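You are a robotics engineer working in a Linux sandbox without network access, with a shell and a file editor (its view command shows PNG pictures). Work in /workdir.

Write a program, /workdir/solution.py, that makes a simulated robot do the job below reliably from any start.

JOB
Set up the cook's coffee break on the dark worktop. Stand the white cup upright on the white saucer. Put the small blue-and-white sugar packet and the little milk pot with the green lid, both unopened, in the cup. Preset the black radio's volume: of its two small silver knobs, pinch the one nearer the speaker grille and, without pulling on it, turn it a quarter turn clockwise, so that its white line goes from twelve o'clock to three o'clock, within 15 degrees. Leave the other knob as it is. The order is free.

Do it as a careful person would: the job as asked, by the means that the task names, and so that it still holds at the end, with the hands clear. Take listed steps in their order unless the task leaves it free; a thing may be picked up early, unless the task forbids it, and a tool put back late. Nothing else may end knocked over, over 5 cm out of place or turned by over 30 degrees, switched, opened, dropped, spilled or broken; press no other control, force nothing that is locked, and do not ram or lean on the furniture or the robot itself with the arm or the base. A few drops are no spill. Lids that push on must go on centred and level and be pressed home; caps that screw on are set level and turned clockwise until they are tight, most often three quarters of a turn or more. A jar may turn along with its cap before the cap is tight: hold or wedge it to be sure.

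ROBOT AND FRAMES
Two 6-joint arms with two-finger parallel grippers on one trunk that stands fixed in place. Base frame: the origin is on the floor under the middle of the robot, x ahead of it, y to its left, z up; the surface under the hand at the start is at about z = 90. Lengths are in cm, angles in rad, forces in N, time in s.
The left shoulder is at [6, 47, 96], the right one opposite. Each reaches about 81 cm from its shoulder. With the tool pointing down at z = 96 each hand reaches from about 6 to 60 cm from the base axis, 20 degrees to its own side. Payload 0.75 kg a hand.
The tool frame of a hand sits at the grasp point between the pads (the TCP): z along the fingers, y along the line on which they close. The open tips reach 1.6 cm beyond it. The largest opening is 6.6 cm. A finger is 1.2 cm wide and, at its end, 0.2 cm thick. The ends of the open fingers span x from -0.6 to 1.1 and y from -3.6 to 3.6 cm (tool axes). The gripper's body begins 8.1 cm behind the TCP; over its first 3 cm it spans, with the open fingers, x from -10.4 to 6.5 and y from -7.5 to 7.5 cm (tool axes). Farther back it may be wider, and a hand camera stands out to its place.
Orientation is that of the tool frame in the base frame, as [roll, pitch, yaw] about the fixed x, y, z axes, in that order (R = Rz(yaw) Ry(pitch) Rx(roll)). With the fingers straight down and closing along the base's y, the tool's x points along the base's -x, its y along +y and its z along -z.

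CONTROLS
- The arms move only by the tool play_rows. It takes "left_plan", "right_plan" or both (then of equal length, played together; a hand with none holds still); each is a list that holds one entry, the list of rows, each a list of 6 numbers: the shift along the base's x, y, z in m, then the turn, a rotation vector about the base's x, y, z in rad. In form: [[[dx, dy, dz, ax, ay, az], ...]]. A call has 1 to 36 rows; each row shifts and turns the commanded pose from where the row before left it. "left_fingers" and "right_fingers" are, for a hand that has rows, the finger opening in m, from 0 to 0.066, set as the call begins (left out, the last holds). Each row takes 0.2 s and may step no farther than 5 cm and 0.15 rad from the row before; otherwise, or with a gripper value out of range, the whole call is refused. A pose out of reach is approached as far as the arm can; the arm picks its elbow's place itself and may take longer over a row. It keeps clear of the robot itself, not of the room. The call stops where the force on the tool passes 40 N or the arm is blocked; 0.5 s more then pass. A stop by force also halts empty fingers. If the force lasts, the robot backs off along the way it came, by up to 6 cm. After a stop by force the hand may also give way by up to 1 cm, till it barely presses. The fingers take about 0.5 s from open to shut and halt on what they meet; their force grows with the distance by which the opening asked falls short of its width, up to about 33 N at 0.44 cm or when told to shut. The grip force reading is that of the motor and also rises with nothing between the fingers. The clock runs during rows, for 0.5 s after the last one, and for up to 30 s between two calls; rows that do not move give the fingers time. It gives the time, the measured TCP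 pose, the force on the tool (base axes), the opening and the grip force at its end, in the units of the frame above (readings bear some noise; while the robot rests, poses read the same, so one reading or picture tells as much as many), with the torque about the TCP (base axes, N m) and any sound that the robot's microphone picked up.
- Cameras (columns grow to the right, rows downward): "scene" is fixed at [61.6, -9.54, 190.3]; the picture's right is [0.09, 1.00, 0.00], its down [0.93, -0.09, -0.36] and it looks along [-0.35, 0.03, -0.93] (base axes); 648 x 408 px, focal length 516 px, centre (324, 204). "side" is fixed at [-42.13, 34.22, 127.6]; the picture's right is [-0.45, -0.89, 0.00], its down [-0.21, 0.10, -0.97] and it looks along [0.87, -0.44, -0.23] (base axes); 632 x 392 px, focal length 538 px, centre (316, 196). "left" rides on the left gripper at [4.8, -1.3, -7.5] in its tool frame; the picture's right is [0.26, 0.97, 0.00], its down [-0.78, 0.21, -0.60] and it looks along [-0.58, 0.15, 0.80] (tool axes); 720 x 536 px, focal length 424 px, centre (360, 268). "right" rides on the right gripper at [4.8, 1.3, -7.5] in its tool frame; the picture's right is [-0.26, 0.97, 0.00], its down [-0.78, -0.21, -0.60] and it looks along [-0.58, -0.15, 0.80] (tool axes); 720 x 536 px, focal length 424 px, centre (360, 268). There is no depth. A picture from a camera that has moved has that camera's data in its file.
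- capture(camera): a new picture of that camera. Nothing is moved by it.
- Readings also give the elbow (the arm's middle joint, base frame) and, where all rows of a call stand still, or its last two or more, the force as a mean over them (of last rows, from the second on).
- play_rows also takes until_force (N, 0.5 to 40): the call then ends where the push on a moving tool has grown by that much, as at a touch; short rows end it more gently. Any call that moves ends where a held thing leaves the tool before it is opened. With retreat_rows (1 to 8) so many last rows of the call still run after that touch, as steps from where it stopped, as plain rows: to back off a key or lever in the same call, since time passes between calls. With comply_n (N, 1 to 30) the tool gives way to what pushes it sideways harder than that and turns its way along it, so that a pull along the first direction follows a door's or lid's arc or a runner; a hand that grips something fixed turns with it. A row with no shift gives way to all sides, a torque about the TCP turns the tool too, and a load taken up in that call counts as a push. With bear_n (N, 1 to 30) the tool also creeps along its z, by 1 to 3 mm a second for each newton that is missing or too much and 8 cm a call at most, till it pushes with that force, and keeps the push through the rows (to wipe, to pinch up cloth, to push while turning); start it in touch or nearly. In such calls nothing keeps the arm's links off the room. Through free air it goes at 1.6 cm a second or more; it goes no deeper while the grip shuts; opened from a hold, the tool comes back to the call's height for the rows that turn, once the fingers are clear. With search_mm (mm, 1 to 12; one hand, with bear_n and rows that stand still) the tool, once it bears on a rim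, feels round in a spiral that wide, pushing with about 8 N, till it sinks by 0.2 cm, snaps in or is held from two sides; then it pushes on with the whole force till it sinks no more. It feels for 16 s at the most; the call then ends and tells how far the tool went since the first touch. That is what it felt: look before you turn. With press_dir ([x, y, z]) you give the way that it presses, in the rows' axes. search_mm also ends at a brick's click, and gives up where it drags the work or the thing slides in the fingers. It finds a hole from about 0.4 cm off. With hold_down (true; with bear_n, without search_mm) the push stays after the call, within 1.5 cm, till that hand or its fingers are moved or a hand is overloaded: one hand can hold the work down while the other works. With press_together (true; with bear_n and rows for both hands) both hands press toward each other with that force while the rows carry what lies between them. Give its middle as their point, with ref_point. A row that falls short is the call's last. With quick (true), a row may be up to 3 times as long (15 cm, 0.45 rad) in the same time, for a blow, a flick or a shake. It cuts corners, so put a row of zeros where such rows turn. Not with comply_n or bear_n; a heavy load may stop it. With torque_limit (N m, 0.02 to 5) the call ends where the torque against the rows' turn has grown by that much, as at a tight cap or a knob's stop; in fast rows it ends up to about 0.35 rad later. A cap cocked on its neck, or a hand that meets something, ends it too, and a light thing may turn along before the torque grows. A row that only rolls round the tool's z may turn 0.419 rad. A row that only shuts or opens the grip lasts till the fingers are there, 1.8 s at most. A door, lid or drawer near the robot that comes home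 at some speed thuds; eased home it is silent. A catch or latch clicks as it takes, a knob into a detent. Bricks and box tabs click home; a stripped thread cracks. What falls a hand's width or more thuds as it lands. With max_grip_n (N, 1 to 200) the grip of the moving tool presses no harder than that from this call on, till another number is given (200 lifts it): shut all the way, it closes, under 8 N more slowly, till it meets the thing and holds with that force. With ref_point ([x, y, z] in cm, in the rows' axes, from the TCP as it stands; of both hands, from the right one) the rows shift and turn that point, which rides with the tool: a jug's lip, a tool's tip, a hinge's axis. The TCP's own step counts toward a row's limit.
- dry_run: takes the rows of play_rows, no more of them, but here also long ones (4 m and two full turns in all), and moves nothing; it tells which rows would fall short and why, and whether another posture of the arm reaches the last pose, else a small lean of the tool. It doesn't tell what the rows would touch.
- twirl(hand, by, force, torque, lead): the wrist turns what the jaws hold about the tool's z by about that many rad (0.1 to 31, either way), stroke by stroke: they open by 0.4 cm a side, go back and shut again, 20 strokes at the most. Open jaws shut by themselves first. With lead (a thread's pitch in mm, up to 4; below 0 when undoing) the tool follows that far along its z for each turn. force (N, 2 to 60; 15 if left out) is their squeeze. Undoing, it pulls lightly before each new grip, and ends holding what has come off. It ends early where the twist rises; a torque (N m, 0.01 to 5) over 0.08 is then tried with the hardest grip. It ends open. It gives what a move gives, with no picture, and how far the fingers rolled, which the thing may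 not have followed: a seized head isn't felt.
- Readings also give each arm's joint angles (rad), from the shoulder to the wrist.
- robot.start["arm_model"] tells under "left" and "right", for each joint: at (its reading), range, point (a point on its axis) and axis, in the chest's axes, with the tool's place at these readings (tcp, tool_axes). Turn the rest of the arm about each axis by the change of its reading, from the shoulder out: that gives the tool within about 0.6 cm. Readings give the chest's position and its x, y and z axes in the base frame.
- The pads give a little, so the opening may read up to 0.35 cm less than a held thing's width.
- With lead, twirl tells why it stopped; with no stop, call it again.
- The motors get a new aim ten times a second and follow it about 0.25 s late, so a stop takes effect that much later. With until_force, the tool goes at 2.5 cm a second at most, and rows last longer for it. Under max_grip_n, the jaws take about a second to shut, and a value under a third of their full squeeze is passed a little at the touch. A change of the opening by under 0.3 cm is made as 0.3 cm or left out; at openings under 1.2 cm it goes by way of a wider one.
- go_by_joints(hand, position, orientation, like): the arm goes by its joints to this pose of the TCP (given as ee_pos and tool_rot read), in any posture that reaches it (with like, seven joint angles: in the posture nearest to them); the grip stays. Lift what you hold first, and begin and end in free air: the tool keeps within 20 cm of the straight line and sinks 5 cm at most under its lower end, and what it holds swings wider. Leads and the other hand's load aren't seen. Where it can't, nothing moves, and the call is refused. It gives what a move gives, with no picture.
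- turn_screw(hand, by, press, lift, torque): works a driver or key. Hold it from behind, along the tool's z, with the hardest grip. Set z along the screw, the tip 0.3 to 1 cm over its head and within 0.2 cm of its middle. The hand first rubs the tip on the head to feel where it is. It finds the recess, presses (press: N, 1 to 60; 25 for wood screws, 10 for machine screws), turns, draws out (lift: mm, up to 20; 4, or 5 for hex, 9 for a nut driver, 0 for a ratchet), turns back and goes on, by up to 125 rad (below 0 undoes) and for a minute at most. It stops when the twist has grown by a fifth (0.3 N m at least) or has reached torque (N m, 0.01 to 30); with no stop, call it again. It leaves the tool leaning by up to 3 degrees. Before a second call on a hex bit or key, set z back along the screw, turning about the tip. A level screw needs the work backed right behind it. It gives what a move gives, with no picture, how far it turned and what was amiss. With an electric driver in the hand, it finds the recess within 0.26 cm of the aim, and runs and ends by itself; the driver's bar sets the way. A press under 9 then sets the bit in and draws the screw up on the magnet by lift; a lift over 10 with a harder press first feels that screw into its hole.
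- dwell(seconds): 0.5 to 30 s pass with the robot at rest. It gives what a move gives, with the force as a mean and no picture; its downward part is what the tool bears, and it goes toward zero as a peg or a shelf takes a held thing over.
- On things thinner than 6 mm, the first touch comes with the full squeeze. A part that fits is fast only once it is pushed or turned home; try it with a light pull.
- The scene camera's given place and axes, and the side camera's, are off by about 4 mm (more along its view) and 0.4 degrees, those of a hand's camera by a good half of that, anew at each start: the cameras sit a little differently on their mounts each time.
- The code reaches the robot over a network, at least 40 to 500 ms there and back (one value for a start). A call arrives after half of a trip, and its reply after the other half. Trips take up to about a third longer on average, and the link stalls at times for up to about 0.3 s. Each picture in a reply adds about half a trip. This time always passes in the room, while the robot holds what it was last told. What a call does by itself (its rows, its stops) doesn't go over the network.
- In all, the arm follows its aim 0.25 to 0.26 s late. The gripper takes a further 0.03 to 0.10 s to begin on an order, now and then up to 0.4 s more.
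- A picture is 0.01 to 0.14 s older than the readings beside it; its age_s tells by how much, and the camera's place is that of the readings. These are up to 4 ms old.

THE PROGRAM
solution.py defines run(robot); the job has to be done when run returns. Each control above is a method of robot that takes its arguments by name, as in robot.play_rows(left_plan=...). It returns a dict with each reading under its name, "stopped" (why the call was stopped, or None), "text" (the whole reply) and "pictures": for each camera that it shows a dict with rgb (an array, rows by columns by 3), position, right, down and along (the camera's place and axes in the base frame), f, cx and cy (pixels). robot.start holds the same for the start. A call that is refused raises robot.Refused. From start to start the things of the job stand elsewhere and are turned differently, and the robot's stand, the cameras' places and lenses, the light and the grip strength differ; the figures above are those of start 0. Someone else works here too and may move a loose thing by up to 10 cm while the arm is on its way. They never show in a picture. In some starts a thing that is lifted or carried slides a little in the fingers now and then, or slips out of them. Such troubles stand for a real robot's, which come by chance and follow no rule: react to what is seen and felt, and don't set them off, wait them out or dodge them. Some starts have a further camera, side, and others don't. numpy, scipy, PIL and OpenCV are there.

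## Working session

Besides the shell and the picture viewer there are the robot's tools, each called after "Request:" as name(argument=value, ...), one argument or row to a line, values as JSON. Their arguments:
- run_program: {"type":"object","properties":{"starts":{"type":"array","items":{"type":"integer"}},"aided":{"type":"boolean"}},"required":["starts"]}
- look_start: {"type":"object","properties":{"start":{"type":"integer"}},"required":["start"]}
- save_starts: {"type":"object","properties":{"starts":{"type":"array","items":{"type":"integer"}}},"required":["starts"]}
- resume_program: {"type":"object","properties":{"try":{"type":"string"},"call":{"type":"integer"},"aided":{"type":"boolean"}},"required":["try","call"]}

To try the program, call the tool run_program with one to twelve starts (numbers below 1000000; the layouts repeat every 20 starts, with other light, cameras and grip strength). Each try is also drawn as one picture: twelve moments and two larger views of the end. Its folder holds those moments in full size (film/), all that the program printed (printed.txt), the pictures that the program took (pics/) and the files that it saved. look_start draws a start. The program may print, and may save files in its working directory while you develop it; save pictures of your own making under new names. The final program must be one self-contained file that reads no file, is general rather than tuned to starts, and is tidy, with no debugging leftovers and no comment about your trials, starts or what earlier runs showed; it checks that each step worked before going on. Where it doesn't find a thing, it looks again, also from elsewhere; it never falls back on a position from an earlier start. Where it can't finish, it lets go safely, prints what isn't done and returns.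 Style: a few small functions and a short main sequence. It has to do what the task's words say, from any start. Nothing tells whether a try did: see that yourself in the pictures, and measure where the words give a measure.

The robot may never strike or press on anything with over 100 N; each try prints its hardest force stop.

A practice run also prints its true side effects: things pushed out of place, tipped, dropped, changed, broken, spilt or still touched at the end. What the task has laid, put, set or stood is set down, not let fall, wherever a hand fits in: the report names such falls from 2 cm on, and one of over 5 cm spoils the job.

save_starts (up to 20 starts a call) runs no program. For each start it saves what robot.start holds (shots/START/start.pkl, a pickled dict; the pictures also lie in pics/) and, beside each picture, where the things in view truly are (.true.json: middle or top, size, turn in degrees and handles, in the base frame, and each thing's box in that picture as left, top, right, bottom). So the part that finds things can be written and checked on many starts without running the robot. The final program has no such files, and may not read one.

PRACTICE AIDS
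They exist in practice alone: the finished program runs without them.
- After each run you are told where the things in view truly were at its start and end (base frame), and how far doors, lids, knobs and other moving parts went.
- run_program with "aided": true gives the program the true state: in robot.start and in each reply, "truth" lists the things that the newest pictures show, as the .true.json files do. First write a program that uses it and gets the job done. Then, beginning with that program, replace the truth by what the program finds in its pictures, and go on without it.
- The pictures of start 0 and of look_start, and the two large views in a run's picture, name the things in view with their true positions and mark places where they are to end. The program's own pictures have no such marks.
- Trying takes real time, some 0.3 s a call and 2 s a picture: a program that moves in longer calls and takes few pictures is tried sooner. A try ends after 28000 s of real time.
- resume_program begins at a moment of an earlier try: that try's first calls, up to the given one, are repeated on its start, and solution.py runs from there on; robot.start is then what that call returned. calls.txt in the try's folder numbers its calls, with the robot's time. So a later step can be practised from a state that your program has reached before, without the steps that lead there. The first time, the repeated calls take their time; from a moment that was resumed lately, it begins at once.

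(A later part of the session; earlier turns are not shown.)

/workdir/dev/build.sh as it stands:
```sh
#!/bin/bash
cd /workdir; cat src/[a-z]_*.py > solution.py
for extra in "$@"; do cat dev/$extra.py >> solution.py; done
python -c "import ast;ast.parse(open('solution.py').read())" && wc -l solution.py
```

```bash
cd /workdir; sed -n 95,135p src/b_vision.py; echo ......; cat src/c_plan.py
```

```text
def outline(points, pixels, count):
    """Points spread along the outline of a convex body, and the outward normals in the picture."""
    shown = np.isfinite(pixels).all(1)
    points, pixels = points[shown], pixels[shown]
    first = cv2.convexHull(pixels.astype(np.float32), returnPoints=False)[:, 0]
    second = np.roll(first, -1)
    sides = pixels[second] - pixels[first]
    lengths = norm(sides, axis=1)
    where = np.interp((np.arange(count) + 0.5) / count * lengths.sum(), np.r_[0, lengths.cumsum()],
                      np.arange(len(lengths) + 1))
    k, part = where.astype(int), (where % 1)[:, None]
    normals = np.c_[sides[k, 1], -sides[k, 0]] / lengths[k, None]
    return points[first[k]] * (1 - part) + points[second[k]] * part, normals


def find_mount(view, arm):
    """The hand camera's true pose in the tool frame, from where the dark fingertips show."""
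    mount = arm.stated_mount
    for span, step, gap in ((0.8, 0.1, 5), (0.16, 0.02, 1.5)):
        steps = np.arange(-span, span + step / 2, step)
        mounts, score = shift(*grid(steps, steps, steps)) @ mount, 0
        for side in (-1, 1):
            corners = finger_corners(side, arm.opening, FINGER[:2])
            points, normals = outline(corners, view.project(mount, corners), 90)
            near_tip = points[:, 2] > -1
            pixels, across = view.project(mounts, points[near_tip]), gap * normals[near_tip]
            ratio = (view.sample("light", pixels + across) + 12) / (view.sample("light", pixels - across) + 12)
            score = score + np.nansum(np.tanh(np.log(ratio) / 0.4), axis=1)
        mount = mounts[score.argmax()]
    return mount


# ---------------------------------------------------------------- what is known of the scene

STANDING = np.array([3, 3, 0.03, 0.2, 0.2, 20])         # spread of a thing newly found on the worktop
SPREADS = {"left": [1.3, 1.3, 1.3, 2.5, 2.5, 3], "right": [1.3, 1.3, 1.3, 2.5, 2.5, 3],
           "scene": [0.4, 0.4, 0.6, 0.4, 0.4, 0.4], **{name: STANDING for name in SHAPES}}
SLOT = {name: slice(6 * i, 6 * i + 6) for i, name in enumerate(SPREADS)}
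NUDGED = np.array([0.5, 0.5, 0.03, 0.2, 0.2, 2])        # spread of a thing that the hand has touched
......


# ---------------------------------------------------------------- keeping clear

# Upright blocks: the thing in whose frame they stand, middle x, y, half sides, rounding, bottom and top.
BLOCKS = {
    "saucer": ("saucer", 0, 0, 0, 0, 7.1, 0, 1.8),
    "cup": ("cup", 0, 0, 0, 0, CUP_RADIUS, 0, CUP_HEIGHT),
    "handle": ("cup", 5.4, 0, 1.1, 0, 0.6, 1.4, 6.1),
    "milk": ("milk", 0, 0, 0, 0, 1.8, 0, 1.7),
    "sugar": ("sugar", 0, 0, 1.7, 1.1, 0, 0, 1.2),
    "radio": ("radio", 4.3, 0, 4.3, 13, 0, 0, 16.4),
    "radio's handle": ("radio", 4.3, 0, 1.5, 12, 0, 0, 19.4),
    "knob": ("radio", -0.8, KNOB[1, 3], 0.8, 1.35, 0, 4.2, 7),
    "other knob": ("radio", -0.8, OTHER_KNOB[1, 3], 0.8, 1.35, 0, 4.2, 7),
    "things to its right": ("radio", 42.5, -110, 40, 100, 0, 0, 30),
    "wall": ("radio", 52, 0, 40, 200, 0, 0, 60),
}
LOWEST, HIGHEST = np.array([[-120, -95, -66, -150, 20, -165], [120, 62, 70, 150, 121, 165]])


def free_space(scene, points, ignore=()):
    """How far each point is from the nearest block."""
    least = np.full(points.shape[:-1], 99.0)
    for part, (name, x, y, half_x, half_y, rounding, bottom, top) in BLOCKS.items():
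        if name in scene.standing and part not in ignore:
            local = apply(inv(scene.pose(name) @ shift(x, y)), points)
            beside = norm(np.maximum(abs(local[..., :2]) - [half_x, half_y], 0), axis=-1) - rounding
            beyond = np.maximum(local[..., 2] - top, bottom - local[..., 2])
            least = np.minimum(least, np.hypot(np.maximum(beside, 0), np.maximum(beyond, 0)))
    return least


def finger_points(opening, count=3):
    sections = np.concatenate([np.linspace(a, b, count, endpoint=False) for a, b in zip(FINGER, FINGER[1:])])
    return np.r_[finger_corners(-1, opening, sections), finger_corners(1, opening, sections)]


def clearance(scene, arm, joints, opening, ignore=(), load=NOTHING):
    """The least gap between the arm and the room; with something to ignore, fingers and load may be low."""
    _, wrist, tool = arm.links(joints)
    front = np.r_[finger_points(opening) if opening else NOTHING, load]
    points = np.concatenate([apply(tool, np.vstack([front, *HAND])), apply(wrist, FOREARM)], axis=-2)
    heights = points[..., len(front) if ignore else 0:, 2] - TOP
    return np.minimum(free_space(scene, points, ignore).min(-1), heights.min(-1))


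def rate(scene, arm, poses, opening, ignore=(), load=NOTHING, least_gap=0.5, ample_gap=2.5):
    """How good each series of tool poses is: by its tightest gap and the joints' comfort; -inf if it won't do."""
    joints = arm.inverse(poses) - arm.offset
    fit = ((joints > LOWEST) & (joints < HIGHEST)).all((-2, -1))
    fit &= (abs(np.diff(joints, axis=-2)) < 90).all((-2, -1))
    joints = joints[fit]
    gap = clearance(scene, arm, joints + arm.offset, opening, ignore, load).min(-1)
    stretch = np.maximum(STRETCHED - joints[..., 2], 0)
    strain = (stretch / 15) ** 4 + 0.02 * stretch + 0.004 * abs(joints[..., 3]) + 0.002 * abs(joints[..., 5])
    score = np.full(fit.shape, -np.inf)
    score[fit] = np.where(gap > least_gap, np.minimum(gap, ample_gap) - strain.max(-1), -np.inf)
    return score


def best_of(candidates, scores):
    """The best score and its candidate."""
    return scores.max(), candidates.reshape(-1, *candidates.shape[scores.ndim:])[scores.argmax()]


def first_is_best(plans):
    return max(plans, key=lambda plan: plan[0])


def travel(scene, arm, goal, margin=2.5):
    """Go to a tool pose by the joints, on the least bent way that keeps clear."""
    start, end = arm.joints, arm.inverse(goal)
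    if np.isnan(end).any():
        raise Trouble(f"a pose is out of the {arm.name} arm's reach")
    bends = np.random.default_rng(0).normal(size=(400, 2, 1, 6)) * [12, 20, 20, 15, 20, 20]
    bends *= np.linspace(0, 1, len(bends))[:, None, None, None] ** 0.7
    low, high = (pick.reduce([start, end, limit]) for pick, limit in ((np.minimum, LOWEST), (np.maximum, HIGHEST)))

    def way(bend, t):
        sway = 4 * t * (1 - t) * (bend[..., 0, :, :] + (1 - 2 * t) * bend[..., 1, :, :])
        return np.clip(start + t * (end - start) + sway, low, high)

    t = np.linspace(0, 1, 25)[:, None]
    ends = clearance(scene, arm, np.array([start, end]), arm.opening, load=arm.load) - 0.2
    needed = np.minimum(margin, np.minimum(ends[0] + 6 * t, ends[1] + 6 * (1 - t)))[:, 0]
    for batch in np.split(bends, 16):
        clear = (clearance(scene, arm, way(batch, t), arm.opening, load=arm.load) > needed).all(-1)
        if clear.any():
            bend = batch[clear.argmax()]
            steps = 24 * (abs(np.diff(way(bend, t), axis=0)) / [4.5, 5, 6, 9, 8, 9]).max()
            return arm.follow(way(bend, eased(steps)[:, None]))
    raise Trouble(f"the {arm.name} arm has no clear way")


# ---------------------------------------------------------------- grasps

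class Grasps:
    """The ways to pinch a small thing across one of its widths: tool poses in its frame, and their costs."""

    def __init__(self, width, height, overlap, yaws, skews=(0,), cost=0):
        yaw, skew, lean = grid(yaws, skews, np.arange(-49, 50, 7))
        self.poses = shift(z=height) @ turn("z", yaw + skew) @ turn("y", lean) @ DOWN @ shift(-0.3, 0, overlap - 1.6)
        self.width, self.costs = width, cost + 0.03 * abs(lean) + 0.05 * abs(skew)


GRASPS = {"sugar": [Grasps(2.2, 0.85, 0.45, (0, 180), (-22, -11, 0, 11, 22)),
                    Grasps(3.4, 0.85, 0.45, (90, 270), (-11, 0, 11), cost=1)],
          "milk": [Grasps(3.4, 1.4, 0.7, range(0, 360, 10))]}
HOVER = 7.0                             # how far back along the fingers a grasp begins
PLAY = 2.0                              # how much wider than a thing the fingers come down on it
RELEASE = 0.4                           # how much wider than a thing they open in the cup
RIM_WIDTH = 0.6                         # the opening of flat fingers on the cup's curved wall
CARRY_HEIGHT = 4.0                      # clears the saucer's rim even if the cup slides to the fingertips
KNOB_HOVER = 4.0
RUN_UP = 7                              # roll made with open fingers, which takes up the joints' play
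CUP_BODY = np.r_[SHAPES["cup"].points[::4], HANDLE[::2]]


def approach(grasps):
    return grasps[..., None, :, :] @ shift(z=[0, -3, -HOVER])


def plan_pick(scene, arm, name):
    """The score of the best grasp on a small thing, that grasp in the thing's frame, and its width."""
    plans = []
    for grasps in GRASPS[name]:
        poses = approach(scene.pose(name) @ grasps.poses)
        scores = rate(scene, arm, poses, grasps.width + PLAY, (name,), least_gap=0.3) - grasps.costs
        plans.append((*best_of(grasps.poses, scores), grasps.width))
    return first_is_best(plans)


def plan_drop(scene, arm, name, grasp, width):
    """The score of the best tool pose (in the cup's frame) to let a thing go from, deep and clear of the wall."""
    leans = np.arange(-24, 25, 8)
    side, height = grid(np.arange(-2, 2.1, 0.2), np.arange(4, 7.1, 0.2))
    poses = shift(side, 0, height) @ turn("y", leans)[:, None] @ DOWN
    points = np.r_[finger_points(width, 9), apply(inv(grasp), scene.shapes[name].points)]
    x, y, z = np.moveaxis(apply(poses, points), -1, 0)
    gaps = np.maximum(CUP_INSIDE - WALL_SLOPE * (CUP_HEIGHT - z) - np.hypot(x, y), z - CUP_HEIGHT - 0.2).min(-1)
    depths = np.where(gaps > 0.1, 0.3 * gaps - height, -np.inf)
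    poses = turn("z", np.arange(0, 360, 10))[:, None] @ poses[np.arange(len(leans)), depths.argmax(1)]
    scores = rate(scene, arm, approach(scene.pose("cup") @ poses), width, ("cup", "handle"), least_gap=1)
    return best_of(poses, scores + depths.max(1) - depths.max() - 0.02 * abs(leans))


def plan_transfer(scene, name):
    """The score, arm, grasp, its width and the drop of the best way to put a small thing in the cup."""
    plans = []
    for arm in scene.arms:
        picking, grasp, width = plan_pick(scene, arm, name)
        dropping, drop = plan_drop(scene, arm, name, grasp, width + RELEASE)
        plans.append((picking + dropping, arm, grasp, width, drop))
    return first_is_best(plans)


def carry_way(start, end, t):
    """The cup's poses between two places at the carrying height; it stays upright."""
    first, last = (angle_of(pose[..., 1, 0], pose[..., 0, 0])[..., None] for pose in (start, end))
    x, y = (start[..., k, 3, None] * (1 - t) + end[..., k, 3, None] * t for k in (0, 1))
    return shift(x, y, TOP + CARRY_HEIGHT) @ turn("z", first + t * wrap(last - first))


def plan_carry(scene, place):
    """The score, arm, pinch on the rim and end pose (both in the things' frames) to carry the cup to a place."""
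    cup, plans = scene.pose("cup"), [(-np.inf, None, None, None)]
    side, flip, lean = grid(np.arange(60, 301, 15), (0, 180), (-35, -25, -12, 0, 12, 25, 35))
    pinches = (turn("z", side - 90) @ shift(0, 3.72 - 0.004 * abs(lean), CUP_HEIGHT) @ turn("x", -10)
               @ turn("z", flip) @ turn("y", lean) @ DOWN @ shift(-0.1, 0, 0.7))
    turns = np.arange(-120, 121, 20)
    ends = turn("z", to_values(cup)[5] - to_values(place)[5] + turns)
    ways = np.concatenate([carry_way(cup, place @ ends, np.linspace(0, 1, 6)), place @ ends[:, None]], axis=1)
    ignore = ("cup", "handle", "saucer") if max(cup[2, 3], place[2, 3]) > TOP + 0.3 else ("cup", "handle")
    for arm in scene.arms:
        scores = rate(scene, arm, approach(cup @ pinches), RIM_WIDTH + PLAY, ("cup",), ample_gap=2) - 0.03 * abs(lean)
        for pinch, score in zip(pinches[np.isfinite(scores)], scores[np.isfinite(scores)]):
            poses = np.concatenate([ways @ pinch, ways[:, -1:] @ pinch @ shift(z=-HOVER)], axis=1)
            on_the_way = rate(scene, arm, poses, PLAY, ignore, apply(inv(pinch), CUP_BODY))
            total, end = best_of(ends, score + on_the_way - 0.002 * abs(turns))
            plans.append((total, arm, pinch, end))
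    return first_is_best(plans)


def plan_stopover(scene, next_score):
    """A free spot for the cup from which the next move scores best, and the plan to carry it there."""
    nearest = min(scene.pose(name)[0, 3] for name in scene.standing)
    spots = shift(*grid(nearest + np.arange(0, 10, 3), np.arange(-21, 22, 3)), TOP)
    spots = spots[free_space(scene, spots[:, :3, 3], ("cup", "handle")) > CUP_RADIUS + 3]
    plans, trial = [(-np.inf, None, None)], copy.copy(scene)
    for spot in spots:
        carry = plan_carry(scene, spot)
        if np.isfinite(carry[0]):
            trial.state = scene.state.copy()
            trial.state[SLOT["cup"]] = to_values(spot @ carry[3])
            plans.append((next_score(trial) + 0.5 * carry[0], spot, carry))
    return first_is_best(plans)


def on_knob(roll, tilt):
    """The tool's pose in the radio's frame when it pinches the knob, tilted down and rolled about the knob's axis."""
    return KNOB @ turn("x", roll) @ shift(0.55) @ turn("y", tilt - 90) @ DOWN @ shift(-0.3, 0, -1.05)


def plan_stroke(scene, angle):
    """The score, arm, tilt and rolls (run-up, first, last) of the best stroke that turns the knob toward an angle."""
    tilt, first, most = grid((24, 28, 32), np.arange(-50, 51, 5), (48, 32))
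    rolls = np.c_[first - np.sign(angle) * RUN_UP, first, first + np.clip(angle, -most, most)]
    poses = scene.pose("radio") @ on_knob(rolls, tilt[:, None])
    poses = np.concatenate([shift(-KNOB_HOVER) @ poses[:, :1], poses, shift(-KNOB_HOVER) @ poses[:, -1:]], axis=1)
    plans = []
    for arm in scene.arms:
        scores = rate(scene, arm, poses, None, least_gap=1.0, ample_gap=2.2) + 0.03 * abs(rolls[:, 2] - first)
        plans.append((scores.max(), arm, tilt[scores.argmax()], rolls[scores.argmax()]))
    return first_is_best(plans)


def plan_view(scene, arm, target, distance, lean, bearing):
    """The score and tool pose of a view of a point, about from this distance, lean of the tool and bearing."""
    turned, leaned, farther = grid(np.arange(-80, 81, 5), np.arange(-10, 21, 10), np.arange(0.9, 1.6, 0.1))
    sighted = arm.mount[:3, 3] + np.outer(distance * farther, arm.mount[:3, 2])
    poses = shift(*target) @ turn("z", turned) @ turn("y", -lean - leaned) @ DOWN @ shift(*-sighted.T)
    scores = rate(scene, arm, poses[:, None], WIDE_OPEN, least_gap=5, ample_gap=5)
    return best_of(poses, scores - 0.03 * abs(turned - bearing) - 0.05 * abs(leaned) - 3 * abs(farther - 1))
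```

```bash
cd /workdir; cat src/d_job.py; cat dev/debug.py
```

```text
# ---------------------------------------------------------------- looking round

def park(scene, but=None):
    for arm in scene.arms:
        goal = shift(26, arm.shoulder[1], TOP + 23) @ DOWN
        if arm is not but and arm.miss(goal) > 6:
            travel(scene, arm, goal)


def look_at(scene, target, distance, lean, bearing, arms=None, also=()):
    """Look at a point with the hand that can do it best. Gives the things that showed."""
    plans = [(*plan_view(scene, arm, target, distance, lean, -np.sign(arm.shoulder[1]) * bearing), arm)
             for arm in arms or scene.arms]
    score, pose, arm = first_is_best(plans)
    if not np.isfinite(score):
        return set()
    park(scene, but=arm)
    travel(scene, arm, pose, margin=5)
    return {name for name, shown in scene.look(arm, also).items() if shown}


def find(scene, name, middle):
    """Search the worktop round a point for a thing, however it lies, till it shows again from another side."""
    aheads, distance, lean = ([(16, 0, 8)], 40, 20) if name == "radio" else ([(-6, 0, 0), (8, 0, 0)], 30, 0)
    for target in [middle + ahead + (0, aside, 0) for aside in (0, 20, -20, 40, -40) for ahead in aheads]:
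        for shape in FALLEN.get(name, []) + [SHAPES[name]]:
            if name not in scene.standing:
                scene.shapes[name] = shape
                look_at(scene, target, distance, lean, 30, also={name})
        for bearing in (0, 60, 30) if name in scene.standing else ():
            seen = look_at(scene, apply(scene.pose(name), SHAPES[name].middle)[0], distance, lean, bearing)
            if name in seen and scene.sightings[name] > 1:
                return
        scene.standing.discard(name)


def survey(scene):
    """Find everything anew, from above and with both hands, which also measures the joints' offsets."""
    park(scene)
    for name in scene.standing | {"left", "right"}:
        scene.loosen(name, NUDGED if name in SHAPES else 0.3 * np.array(SPREADS[name]))
    scene.sightings = dict.fromkeys(SHAPES, 0)
    scene.look(None, set(SHAPES) - {"radio"})
    places = [scene.pose(name)[:3, 3] for name in scene.standing - {"radio"}]
    middle = np.mean(places, axis=0) if places else np.array([42, 0, TOP])
    for arm in scene.arms:
        for ahead, *view in (((14, 6, 8), 42, 20, 0), (0, 36, 0, 10), (0, 32, 0, 55)):
            look_at(scene, middle + ahead, *view, [arm], SHAPES)
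    if "saucer" in scene.standing and "cup" not in scene.standing:
        scene.put("cup", scene.pose("saucer") @ SEAT)
    for name in reversed(SHAPES):
        if scene.sightings[name] >= 3:
            scene.in_cup.discard(name)
        elif name in scene.in_cup:
            scene.standing.discard(name)
        else:
            find(scene, name, middle)
    scene.surveyed = True


def need(scene, *names):
    missing = sorted(set(names) - scene.standing)
    if missing:
        raise Trouble(f"not found: {', '.join(missing)}")


def watch(scene, arm, name):
    """Check with the hand's camera, or else from above, that a thing is still where the plan has it."""
    before, shown = scene.pose(name), scene.look(arm).get(name)
    missing = (scene.look().get(name) if shown is None else shown) is False
    way, rotation = between(before, scene.pose(name))
    if missing or norm(way) > 1.5 or norm(rotation) > 0.35:
        raise Trouble(f"the {name} is not where it was")


# ---------------------------------------------------------------- handling

def take(scene, arm, name, grasp, width, force, body):
    """Come down on a thing along the fingers, looking on the way, and grip it."""
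    park(scene, but=arm)
    travel(scene, arm, scene.pose(name) @ grasp @ shift(z=-HOVER))
    watch(scene, arm, name)
    arm.grip(width + PLAY)
    arm.glide(scene.pose(name) @ grasp @ shift(z=-3.5))
    watch(scene, arm, name)
    arm.settle(scene.pose(name) @ grasp)
    arm.grip(0, force)
    if not 0.3 * width < arm.opening < width + 0.7:
        raise Trouble(f"the grip on the {name} missed")
    arm.load = apply(inv(arm.pose) @ scene.pose(name), body)
    scene.standing.remove(name)


def release(arm, by):
    """Open by so much, draw the fingers back along themselves and open wide."""
    arm.grip(arm.opening + by)
    arm.load = NOTHING
    arm.glide(arm.pose @ shift(z=-HOVER), step=1.5)
    arm.grip(WIDE_OPEN)


def check_grip(arm):
    """Give the fingers time to shut, and see that there is still something between them."""
    arm.play(np.zeros((6, 6)))
    if arm.opening < 0.15:
        arm.load = NOTHING
        raise Trouble("what the hand held has slipped out")


def carry(arm, pinch, end):
    """Lift the pinched cup and carry it level to over its end pose."""
    start = arm.pose @ inv(pinch)
    arm.glide(carry_way(start, end, np.zeros(1))[0] @ pinch, step=0.6)
    arm.follow(arm.inverse(carry_way(start, end, eased(norm(between(start, end)[0]) / 2 + 3)) @ pinch))
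    check_grip(arm)


def set_down(scene, arm, pinch, end):
    arm.lower(end @ pinch)
    scene.put("cup", end, NUDGED)
    release(arm, 1.4)


def move_cup(scene, arm, pinch, end, place):
    """Carry the cup by its rim to `place()`; if that goes wrong, back to where it stood."""
    take(scene, arm, "cup", pinch, RIM_WIDTH, 200, CUP_BODY)
    origin = scene.pose("cup")
    pinch = inv(origin) @ arm.pose
    try:
        carry(arm, pinch, place() @ end)
        watch(scene, arm, "saucer")
    except Trouble:
        check_grip(arm)
        carry(arm, pinch, origin)
        set_down(scene, arm, pinch, origin)
        raise
    set_down(scene, arm, pinch, place() @ end)
    scene.look(arm)


def prepare(scene, plan):
    """Make a plan; if it is awkward, and much easier with the cup elsewhere, move the cup there first."""
    score, *details = plan(scene)
    if score < 1.5:
        better, spot, carrying = plan_stopover(scene, lambda trial: plan(trial)[0])
        if better > score + 3:
            move_cup(scene, *carrying[1:], lambda: spot)
            score, *details = plan(scene)
    if not np.isfinite(score):
        raise Trouble("no arm has the room and the reach")
    return details


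def drop_in_cup(scene, arm, drop):
    """Lower the held thing into the cup."""
    arm.glide(arm.pose @ shift(z=-HOVER), step=1.5)
    travel(scene, arm, scene.pose("cup") @ drop @ shift(z=-HOVER - 1))
    watch(scene, arm, "cup")
    check_grip(arm)
    arm.glide(scene.pose("cup") @ drop @ shift(z=-4.5))
    watch(scene, arm, "cup")
    arm.glide(scene.pose("cup") @ drop, touching=True)
    release(arm, RELEASE + 0.2)
    scene.loosen("cup", NUDGED)


def transfer(scene, name):
    """Pick a small thing up and put it in the cup; if that goes wrong, back where it was."""
    arm, grasp, width, drop = prepare(scene, lambda trial: plan_transfer(trial, name))
    take(scene, arm, name, grasp, width, 6, np.r_[circle(2.1, 1.8, 8), circle(2.1, 0, 8)])
    origin = arm.pose
    try:
        drop_in_cup(scene, arm, drop)
    except Trouble:
        check_grip(arm)
        if len(arm.load):
            travel(scene, arm, origin @ shift(z=-HOVER))
            arm.glide(origin, touching=True)
            release(arm, PLAY)
        raise
    scene.in_cup.add(name)
    scene.look(arm)


def read_knob(scene):
    """Look down on the knob, so that it mirrors the dark worktop, and read its line."""
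    for lean, bearing in ((18, 0), (8, 25), (25, -20)):
        target = (scene.pose("radio") @ KNOB @ shift(0, 3.5, 1))[:3, 3]
        if "radio" in look_at(scene, target, 27, lean, bearing) and line_angle(scene) is not None:
            return line_angle(scene)
    raise Trouble("the knob's line does not show")


def stroke_knob(scene, angle, force):
    """Pinch the knob and roll the hand about its axis, by this angle or as much of it as there is room for."""
    score, arm, tilt, (run_up, first, last) = plan_stroke(scene, angle)
    if not np.isfinite(score):
        raise Trouble("there is no room to turn the knob")
    at = lambda roll, back=0: scene.pose("radio") @ shift(-back) @ on_knob(roll, tilt)
    park(scene, but=arm)
    travel(scene, arm, at(run_up, KNOB_HOVER))
    watch(scene, arm, "radio")
    arm.grip(KNOB_WIDTH + 1.1)
    arm.settle(at(run_up, 2))
    for roll in (run_up, (run_up + first) / 2, first):
        arm.glide(at(roll))
    arm.grip(0, force)
    scene.loosen("radio", NUDGED)
    if abs(arm.opening - KNOB_WIDTH) > 0.5:
        raise Trouble("the grip on the knob missed")
    arm.follow(arm.inverse(at(first + (last - first) * eased(abs(last - first) / 4), back=-0.05)), touching=True)
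    arm.grip(KNOB_WIDTH + 1.1)
    arm.glide(shift(-KNOB_HOVER) @ arm.pose)
    arm.grip(WIDE_OPEN)


# ---------------------------------------------------------------- the job

def put_in_cup(scene, name):
    if name in scene.in_cup:
        return
    need(scene, "cup", "radio")
    if name in scene.standing:
        transfer(scene, name)
    else:
        look_at(scene, scene.pose("cup")[:3, 3], 22, -25, 40)
    if not shows_in_cup(scene, name):
        raise Trouble(f"the {name} does not show in the cup")
    scene.in_cup.add(name)


def stand_on_saucer(scene):
    need(scene, "cup", "saucer", "radio")
    seat = lambda: scene.pose("saucer") @ SEAT
    off_centre = lambda: norm(between(seat(), scene.pose("cup"))[0])
    if off_centre() > 1:
        move_cup(scene, *prepare(scene, lambda trial: plan_carry(trial, seat())), seat)
    if not {"cup", "saucer"} <= look_at(scene, seat()[:3, 3], 32, 15, 20) or off_centre() > 1:
        raise Trouble("the cup does not show on the middle of the saucer")


def set_volume(scene):
    need(scene, "radio")
    for force in (10, 10, 14, 20, 30, None):
        rest = 90 - read_knob(scene)
        if abs(rest) <= 6:
            return
        if force:
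            stroke_knob(scene, rest, force)
    raise Trouble("the knob does not reach three o'clock")


def let_go(scene):
    """Set down whatever is still held, and get the fingers out of where they are."""
    for arm in scene.arms:
        try:
            if len(arm.load):
                arm.lower(shift(z=TOP - apply(arm.pose, arm.load)[:, 2].min()) @ arm.pose)
            if arm.opening < WIDE_OPEN - 0.3:
                release(arm, 1.0)
        except Trouble as trouble:
            print("While letting go,", trouble)
            arm.load = NOTHING
            arm.grip(WIDE_OPEN)


def attempt(scene, step, *args):
    """Do a step, after a new survey each time that it goes wrong. Tells whether it worked."""
    for _ in range(4):
        try:
            if not scene.surveyed:
                let_go(scene)
                survey(scene)
            step(scene, *args)
            return True
        except (Trouble, scene.robot.Refused) as trouble:
            print("Looking again, since", trouble)
            scene.surveyed = False
    return False


def run(robot):
    scene = Scene(robot)
    for _ in range(2):      # the second round checks that everything still holds, and mends what doesn't
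        done = {"the sugar packet in the cup": attempt(scene, put_in_cup, "sugar"),
                "the milk pot in the cup": attempt(scene, put_in_cup, "milk"),
                "the cup on the saucer": attempt(scene, stand_on_saucer),
                "the volume knob at three o'clock": attempt(scene, set_volume)}
    try:
        let_go(scene)
        park(scene)
    except (Trouble, robot.Refused) as trouble:
        print("The arms are not parked, since", trouble)
    undone = [goal for goal, worked in done.items() if not worked]
    print("Not done: " + "; ".join(undone) if undone else "The coffee break is set up.")


# ======== development only
import pickle as _pickle, traceback as _tb, time as _time, inspect as _inspect, builtins as _b
np.set_printoptions(precision=2, suppress=True, linewidth=200)
_detail = open("detail.txt", "w"); _R = None
def _say(*a): _b.print(f"[{_R.n} {_R.clock:.0f}s]", *a, file=_detail, flush=True)
def print(*a): _say(*a); _b.print(f"[{_R.n}]", *a)
class _Logged:
    def __init__(s, robot):
        s._r, s.start, s.Refused, s.log, s.n, s.clock = robot, robot.start, robot.Refused, [], 0, 0
    def __getattr__(s, name):
        if name.startswith("__"): raise AttributeError(name)
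        f = getattr(s._r, name)
        def call(**kw):
            r = f(**kw); s.n += 1
            stack = [x.function for x in _inspect.stack(0)[1:12] if not x.function.startswith("_w")]
            s.log.append((name, kw, r, stack)); s.clock = r.get("clock", s.clock)
            if r.get("stopped"): _say(f"STOPPED {r['stopped']} in {stack[:5]}")
            extra = [l for l in r["text"].split("\n") if l and not l.startswith(("left", "right", "chest", "clock", "stops so far"))]
            if name == "play_rows" and extra: _say("TEXT", extra)
            return r
        return call
def _wrap(owner, name, show):
    f = getattr(owner, name) if owner else globals()[name]
    def _w(*a, **k):
        r = f(*a, **k); _say(name, _inspect.stack(0)[1].function + ":", show(r, *a, **k)); return r
    setattr(owner, name, _w) if owner else globals().__setitem__(name, _w)
_snaps = []
def _snap(s):
    return dict(state=s.state.copy(), cov=s.cov.copy(), standing=set(s.standing), in_cup=set(s.in_cup), shapes={k: (FALLEN.get(k, []) + [SHAPES[k]]).index(v) for k, v in s.shapes.items()},
                arms=[{k: copy.copy(v) for k, v in a.__dict__.items() if k != "robot"} for a in s.arms])
_look0 = Scene.look
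def _wlook(s, arm=None, also=()):
    b = _snap(s); r = _look0(s, arm, also); _snaps.append((_R.n, arm.name if arm else None, set(also), b, _snap(s), r)); return r
Scene.look = _wlook
_tilt = lambda p: round(float(np.degrees(np.arccos(-p[2, 2]))))
_wrap(Scene, "look", lambda r, s, arm=None, *a: (arm.name if arm else "scene") + " " + " ".join(f"{n[:3]}{s.state[SLOT[n]][[0,1,5]].round(1)}" if ok else f"{n}:GONE" for n, ok in r.items()))
_wrap(Arm, "glide", lambda r, s, goal, *a, **k: f"{s.name} off {s.pose[:3,3] - goal[:3,3]} at {goal[:3,3].round(1)}")
_wrap(Arm, "grip", lambda r, s, o, *a, **k: f"{s.name} {o:.1f} -> {s.opening}")
_wrap(None, "line_angle", lambda r, *a: r)
_wrap(None, "shows_in_cup", lambda r, s, n: (n, r))
_wrap(None, "plan_stroke", lambda r, *a: (round(r[0], 1), r[1].name, r[2], r[3]))
_wrap(None, "take", lambda r, s, arm, name, g, *a: (arm.name, name, _tilt(g)))
_wrap(None, "plan_stopover", lambda r, *a: (r[0], None if r[1] is None else r[1][:2, 3]))
_run = run
def run(robot):
    global _R
    _R = _Logged(robot); t = _time.process_time()
    try:
        _run(_R)
    except Exception:
        print(_tb.format_exc())
    _pickle.dump((robot.start, _R.log), open("log.pkl", "wb"))
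    _pickle.dump(_snaps, open("snaps.pkl", "wb"))
    _say(f"END cpu {_time.process_time() - t:.0f}")
```

```bash
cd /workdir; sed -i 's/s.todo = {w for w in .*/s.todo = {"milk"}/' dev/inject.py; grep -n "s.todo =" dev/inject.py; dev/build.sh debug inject
```

```text
8:        s.todo = {"milk"}
1223 solution.py
```

Request:
run_program(
  starts=[45,48,49,50,51,52],
  aided=true,
)

```text
start 45: the program ran to its end; ended at 473 s after 185 calls; force stops 0; side effects: none; picture: runs/019_start45/film.png
truly, at the start (base frame, cm): coffee cup middle [45.4, 3.5, 93.3], turned -158.0 degrees; saucer by the waffle iron middle [43.2, -26.6, 90.9], turned -147.0 degrees; sugar cube pack middle [44.0, -6.6, 90.6], turned -66.0 degrees; milk portion middle [32.6, -0.3, 90.8], turned -81.0 degrees; radio volume knob middle [54.1, -10.2, 95.6], turned to 0.0 degrees (shut 0.0, open 270.0); radio tuning knob middle [54.1, -14.9, 95.6], turned to 0.0 degrees (shut 0.0, open 270.0); radio middle [59.2, -5.0, 99.6], turned -90.0 degrees; radio cord middle [61.3, -22.4, 91.3]; kettle switch middle [57.9, -46.0, 93.8], turned to 0.0 degrees (shut 0.0, open 14.0)
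truly, at the end (base frame, cm): coffee cup middle [42.2, -27.9, 94.1], turned -120.0 degrees; saucer by the waffle iron middle [43.2, -26.6, 90.9], turned -147.0 degrees; sugar cube pack middle [43.1, -27.0, 92.0], turned -42.0 degrees; milk portion middle [43.5, -26.9, 93.4], turned 146.0 degrees; radio volume knob middle [54.1, -10.2, 95.6], turned to 89.5 degrees (shut 0.0, open 270.0); kettle switch middle [57.9, -46.0, 93.8], turned to 0.0 degrees (shut 0.0, open 14.0); far cupboard right drawer middle [46.0, -44.1, 76.4], slid to 0.0 (shut 0.0, open 39.0); kettle lid middle [68.9, -47.3, 111.5], turned to -0.0 degrees (shut 0.0, open 82.0); kettle middle [67.2, -49.6, 101.4], turned -125.0 degrees
truly, parts that move: radio volume knob turns from 0 (shut) to 270 (open) degrees: 0 at the start, 0 to 89.5 on the way, 89.5 at the end; radio tuning knob turns from 0 (shut) to 270 (open) degrees: 0 at the start, 0 to 0 on the way, 0 at the end; kettle switch turns from 0 (shut) to 14 (open) degrees: 0 at the start, 0 to 0 on the way, 0 at the end; far cupboard right drawer slides from 0 (shut) to 390 (open) mm: 0 at the start, 0 to 0 on the way, 0 at the end; kettle lid turns from 0 (shut) to 82 (open) degrees: -0 at the start, -0 to -0 on the way, -0 at the end; far cupboard left drawer slides from 0 (shut) to 390 (open) mm: 0 at the start, 0 to 0 on the way, 0 at the end
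[20] Looking again, since the cup is not where it was
[63] Looking again, since what the hand held has slipped out
[183] The coffee break is set up.

start 48: the program ran to its end; ended at 520 s after 192 calls; force stops 0; side effects: none; picture: runs/019_start48/film.png
truly, at the start (base frame, cm): coffee cup middle [37.9, -1.5, 93.3], turned 171.0 degrees; saucer by the waffle iron middle [39.0, -35.5, 90.9], turned 56.0 degrees; sugar cube pack middle [46.0, -12.1, 90.6], turned 179.0 degrees; milk portion middle [40.6, -14.6, 90.8], turned 109.0 degrees; radio volume knob middle [54.1, -15.2, 95.6], turned to 0.0 degrees (shut 0.0, open 270.0); radio tuning knob middle [54.1, -19.9, 95.6], turned to 0.0 degrees (shut 0.0, open 270.0); radio middle [59.2, -10.0, 99.6], turned -90.0 degrees; radio cord middle [61.3, -27.4, 91.3]
truly, at the end (base frame, cm): coffee cup middle [37.5, -35.2, 94.1], turned 172.0 degrees; saucer by the waffle iron middle [39.0, -35.5, 90.9], turned 56.0 degrees; sugar cube pack middle [39.2, -35.2, 92.0], turned 52.0 degrees; milk portion middle [39.3, -35.0, 93.4], turned -173.0 degrees; radio volume knob middle [54.1, -15.2, 95.6], turned to 90.5 degrees (shut 0.0, open 270.0); kettle switch middle [57.9, -51.0, 93.8], turned to 0.0 degrees (shut 0.0, open 14.0); far cupboard right drawer middle [46.0, -49.1, 76.4], slid to 0.0 (shut 0.0, open 39.0); radio tuning knob middle [54.1, -19.9, 95.6], turned to 0.0 degrees (shut 0.0, open 270.0); kettle lid middle [68.9, -52.4, 111.5], turned to -0.0 degrees (shut 0.0, open 82.0); kettle middle [67.2, -54.6, 101.4], turned -125.0 degrees
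truly, parts that move: radio volume knob turns from 0 (shut) to 270 (open) degrees: 0 at the start, 0 to 90.5 on the way, 90.5 at the end; radio tuning knob turns from 0 (shut) to 270 (open) degrees: 0 at the start, 0 to 0 on the way, 0 at the end; kettle switch turns from 0 (shut) to 14 (open) degrees: 0 at the start, 0 to 0 on the way, 0 at the end; far cupboard right drawer slides from 0 (shut) to 390 (open) mm: 0 at the start, 0 to 0 on the way, 0 at the end; kettle lid turns from 0 (shut) to 82 (open) degrees: -0 at the start, -0 to -0 on the way, -0 at the end; far cupboard left drawer slides from 0 (shut) to 390 (open) mm: 0 at the start, 0 to 0 on the way, 0 at the end
[43] Looking again, since the milk is not where it was
[73] Looking again, since what the hand held has slipped out
[115] Looking again, since the milk does not show in the cup
[190] The coffee break is set up.

start 49: the program ran to its end; ended at 633 s after 220 calls; force stops 0; side effects: none; picture: runs/019_start49/film.png
truly, at the start (base frame, cm): coffee cup middle [50.0, -1.9, 93.3], turned 179.0 degrees; saucer by the waffle iron middle [38.4, -35.5, 90.9], turned -175.0 degrees; sugar cube pack middle [49.2, -14.8, 90.6], turned 23.0 degrees; milk portion middle [38.0, -14.2, 90.8], turned 104.0 degrees; radio volume knob middle [59.1, -15.2, 95.6], turned to 0.0 degrees (shut 0.0, open 270.0); radio tuning knob middle [59.1, -19.9, 95.6], turned to 0.0 degrees (shut 0.0, open 270.0); radio middle [64.2, -10.0, 99.6], turned -90.0 degrees; radio cord middle [66.3, -27.4, 91.3]; kettle switch middle [62.9, -51.0, 93.8], turned to 0.0 degrees (shut 0.0, open 14.0)
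truly, at the end (base frame, cm): coffee cup middle [36.5, -35.5, 94.1], turned 173.0 degrees; saucer by the waffle iron middle [38.4, -35.5, 90.9], turned -175.0 degrees; sugar cube pack middle [37.5, -35.6, 92.0], turned -99.0 degrees; milk portion middle [38.6, -35.5, 93.4], turned 107.0 degrees; radio volume knob middle [59.1, -15.2, 95.6], turned to 90.4 degrees (shut 0.0, open 270.0); kettle switch middle [62.9, -51.0, 93.8], turned to 0.0 degrees (shut 0.0, open 14.0); far cupboard right drawer middle [51.0, -49.1, 76.4], slid to 0.0 (shut 0.0, open 39.0)
truly, parts that move: radio volume knob turns from 0 (shut) to 270 (open) degrees: 0 at the start, 0 to 91.1 on the way, 90.4 at the end; radio tuning knob turns from 0 (shut) to 270 (open) degrees: 0 at the start, 0 to 0 on the way, 0 at the end; kettle switch turns from 0 (shut) to 14 (open) degrees: 0 at the start, 0 to 0 on the way, 0 at the end; far cupboard right drawer slides from 0 (shut) to 390 (open) mm: 0 at the start, 0 to 0 on the way, 0 at the end; far cupboard left drawer slides from 0 (shut) to 390 (open) mm: 0 at the start, 0 to 0 on the way, 0 at the end; kettle lid turns from 0 (shut) to 82 (open) degrees: -0 at the start, -0 to -0 on the way, -0 at the end
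[19] Looking again, since the cup is not where it was
[94] Looking again, since a pose is out of the right arm's reach
[120] Looking again, since what the hand held has slipped out
[218] The coffee break is set up.

start 50: the program ran to its end; ended at 392 s after 152 calls; force stops 0; side effects: none; picture: runs/019_start50/film.png
truly, at the start (base frame, cm): coffee cup middle [30.2, 23.7, 93.3], turned -175.0 degrees; saucer by the waffle iron middle [34.2, -6.7, 90.9], turned -58.0 degrees; sugar cube pack middle [31.2, 10.5, 90.6], turned -145.0 degrees; milk portion middle [47.1, 24.2, 90.8], turned 71.0 degrees; radio volume knob middle [54.1, 9.8, 95.6], turned to 0.0 degrees (shut 0.0, open 270.0); radio middle [59.2, 15.0, 99.6], turned -90.0 degrees; radio tuning knob middle [54.1, 5.1, 95.6], turned to 0.0 degrees (shut 0.0, open 270.0); kettle switch middle [57.9, -26.0, 93.8], turned to 0.0 degrees (shut 0.0, open 14.0); kettle lid middle [68.9, -27.3, 111.5], turned to -0.0 degrees (shut 0.0, open 82.0)
truly, at the end (base frame, cm): coffee cup middle [33.1, -6.6, 94.1], turned 170.0 degrees; saucer by the waffle iron middle [34.2, -6.7, 90.9], turned -58.0 degrees; sugar cube pack middle [34.5, -6.6, 92.0], turned -64.0 degrees; milk portion middle [34.6, -6.5, 93.4], turned 160.0 degrees; radio volume knob middle [54.1, 9.8, 95.6], turned to 89.3 degrees (shut 0.0, open 270.0); kettle switch middle [57.9, -26.0, 93.8], turned to 0.0 degrees (shut 0.0, open 14.0); far cupboard left drawer middle [46.0, 34.5, 76.4], slid to 0.0 (shut 0.0, open 39.0)
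truly, parts that move: radio volume knob turns from 0 (shut) to 270 (open) degrees: 0 at the start, 0 to 92.5 on the way, 89.3 at the end; radio tuning knob turns from 0 (shut) to 270 (open) degrees: 0 at the start, 0 to 0 on the way, 0 at the end; kettle switch turns from 0 (shut) to 14 (open) degrees: 0 at the start, 0 to 0 on the way, 0 at the end; kettle lid turns from 0 (shut) to 82 (open) degrees: -0 at the start, -0 to -0 on the way, -0 at the end; far cupboard left drawer slides from 0 (shut) to 390 (open) mm: 0 at the start, 0 to 0 on the way, 0 at the end; far cupboard right drawer slides from 0 (shut) to 390 (open) mm: 0 at the start, 0 to 0 on the way, 0 at the end
[47] Looking again, since what the hand held has slipped out
[150] The coffee break is set up.

start 51: the program ran to its end; ended at 412 s after 146 calls; force stops 0; side effects: none; picture: runs/019_start51/film.png
truly, at the start (base frame, cm): coffee cup middle [40.1, 1.5, 93.3], turned 63.0 degrees; saucer by the waffle iron middle [34.0, -30.2, 90.9], turned 46.0 degrees; sugar cube pack middle [40.5, -9.3, 90.6], turned -138.0 degrees; milk portion middle [50.1, -8.0, 90.8], turned 32.0 degrees; radio volume knob middle [54.1, -10.2, 95.6], turned to 0.0 degrees (shut 0.0, open 270.0); radio tuning knob middle [54.1, -14.9, 95.6], turned to 0.0 degrees (shut 0.0, open 270.0); radio middle [59.2, -5.0, 99.6], turned -90.0 degrees; radio cord middle [61.3, -22.4, 91.3]
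truly, at the end (base frame, cm): coffee cup middle [34.5, -28.5, 94.1], turned 68.0 degrees; saucer by the waffle iron middle [34.0, -30.2, 90.9], turned 46.0 degrees; sugar cube pack middle [34.2, -29.9, 92.0], turned -125.0 degrees; milk portion middle [34.3, -29.4, 93.4], turned -117.0 degrees; radio volume knob middle [54.1, -10.2, 95.6], turned to 90.1 degrees (shut 0.0, open 270.0); kettle switch middle [57.9, -46.0, 93.8], turned to 0.0 degrees (shut 0.0, open 14.0); far cupboard right drawer middle [46.0, -44.1, 76.4], slid to 0.0 (shut 0.0, open 39.0); kettle lid middle [68.9, -47.3, 111.5], turned to -0.0 degrees (shut 0.0, open 82.0); kettle middle [67.2, -49.6, 101.4], turned -125.0 degrees
truly, parts that move: radio volume knob turns from 0 (shut) to 270 (open) degrees: 0 at the start, 0 to 91.4 on the way, 90.1 at the end; radio tuning knob turns from 0 (shut) to 270 (open) degrees: 0 at the start, 0 to 0 on the way, 0 at the end; kettle switch turns from 0 (shut) to 14 (open) degrees: 0 at the start, 0 to 0 on the way, 0 at the end; far cupboard right drawer slides from 0 (shut) to 390 (open) mm: 0 at the start, 0 to 0 on the way, 0 at the end; kettle lid turns from 0 (shut) to 82 (open) degrees: -0 at the start, -0 to -0 on the way, -0 at the end; far cupboard left drawer slides from 0 (shut) to 390 (open) mm: 0 at the start, 0 to 0 on the way, 0 at the end
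[45] Looking again, since what the hand held has slipped out
[144] The coffee break is set up.

start 52: the program ran to its end; ended at 419 s after 162 calls; force stops 0; side effects: none; picture: runs/019_start52/film.png
truly, at the start (base frame, cm): coffee cup middle [43.9, 4.4, 93.3], turned 11.0 degrees; saucer by the waffle iron middle [39.1, -22.4, 90.9], turned -58.0 degrees; sugar cube pack middle [33.0, -6.7, 90.6], turned 31.0 degrees; milk portion middle [42.0, -6.1, 90.8], turned -80.0 degrees; radio volume knob middle [54.1, -10.2, 95.6], turned to 0.0 degrees (shut 0.0, open 270.0); radio tuning knob middle [54.1, -14.9, 95.6], turned to 0.0 degrees (shut 0.0, open 270.0); radio middle [59.2, -5.0, 99.6], turned -90.0 degrees; radio cord middle [61.3, -22.4, 91.3]; kettle switch middle [57.9, -46.0, 93.8], turned to 0.0 degrees (shut 0.0, open 14.0)
truly, at the end (base frame, cm): coffee cup middle [41.0, -21.9, 94.1], turned 7.0 degrees; saucer by the waffle iron middle [39.1, -22.4, 90.9], turned -58.0 degrees; sugar cube pack middle [39.5, -22.5, 92.0], turned 26.0 degrees; milk portion middle [39.2, -21.6, 93.4], turned -129.0 degrees; radio volume knob middle [54.1, -10.2, 95.6], turned to 90.7 degrees (shut 0.0, open 270.0); kettle switch middle [57.9, -46.0, 93.8], turned to 0.0 degrees (shut 0.0, open 14.0); far cupboard right drawer middle [46.0, -44.1, 76.4], slid to 0.0 (shut 0.0, open 39.0); kettle lid middle [68.9, -47.3, 111.5], turned to -0.0 degrees (shut 0.0, open 82.0); kettle middle [67.2, -49.6, 101.4], turned -125.0 degrees
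truly, parts that move: radio volume knob turns from 0 (shut) to 270 (open) degrees: 0 at the start, 0 to 90.7 on the way, 90.7 at the end; radio tuning knob turns from 0 (shut) to 270 (open) degrees: 0 at the start, 0 to 0 on the way, 0 at the end; kettle switch turns from 0 (shut) to 14 (open) degrees: 0 at the start, 0 to 0 on the way, 0 at the end; far cupboard right drawer slides from 0 (shut) to 390 (open) mm: 0 at the start, 0 to 0 on the way, 0 at the end; kettle lid turns from 0 (shut) to 82 (open) degrees: -0 at the start, -0 to -0 on the way, -0 at the end; far cupboard left drawer slides from 0 (shut) to 390 (open) mm: 0 at the start, 0 to 0 on the way, 0 at the end
[48] Looking again, since what the hand held has slipped out
[160] The coffee break is set up.
```

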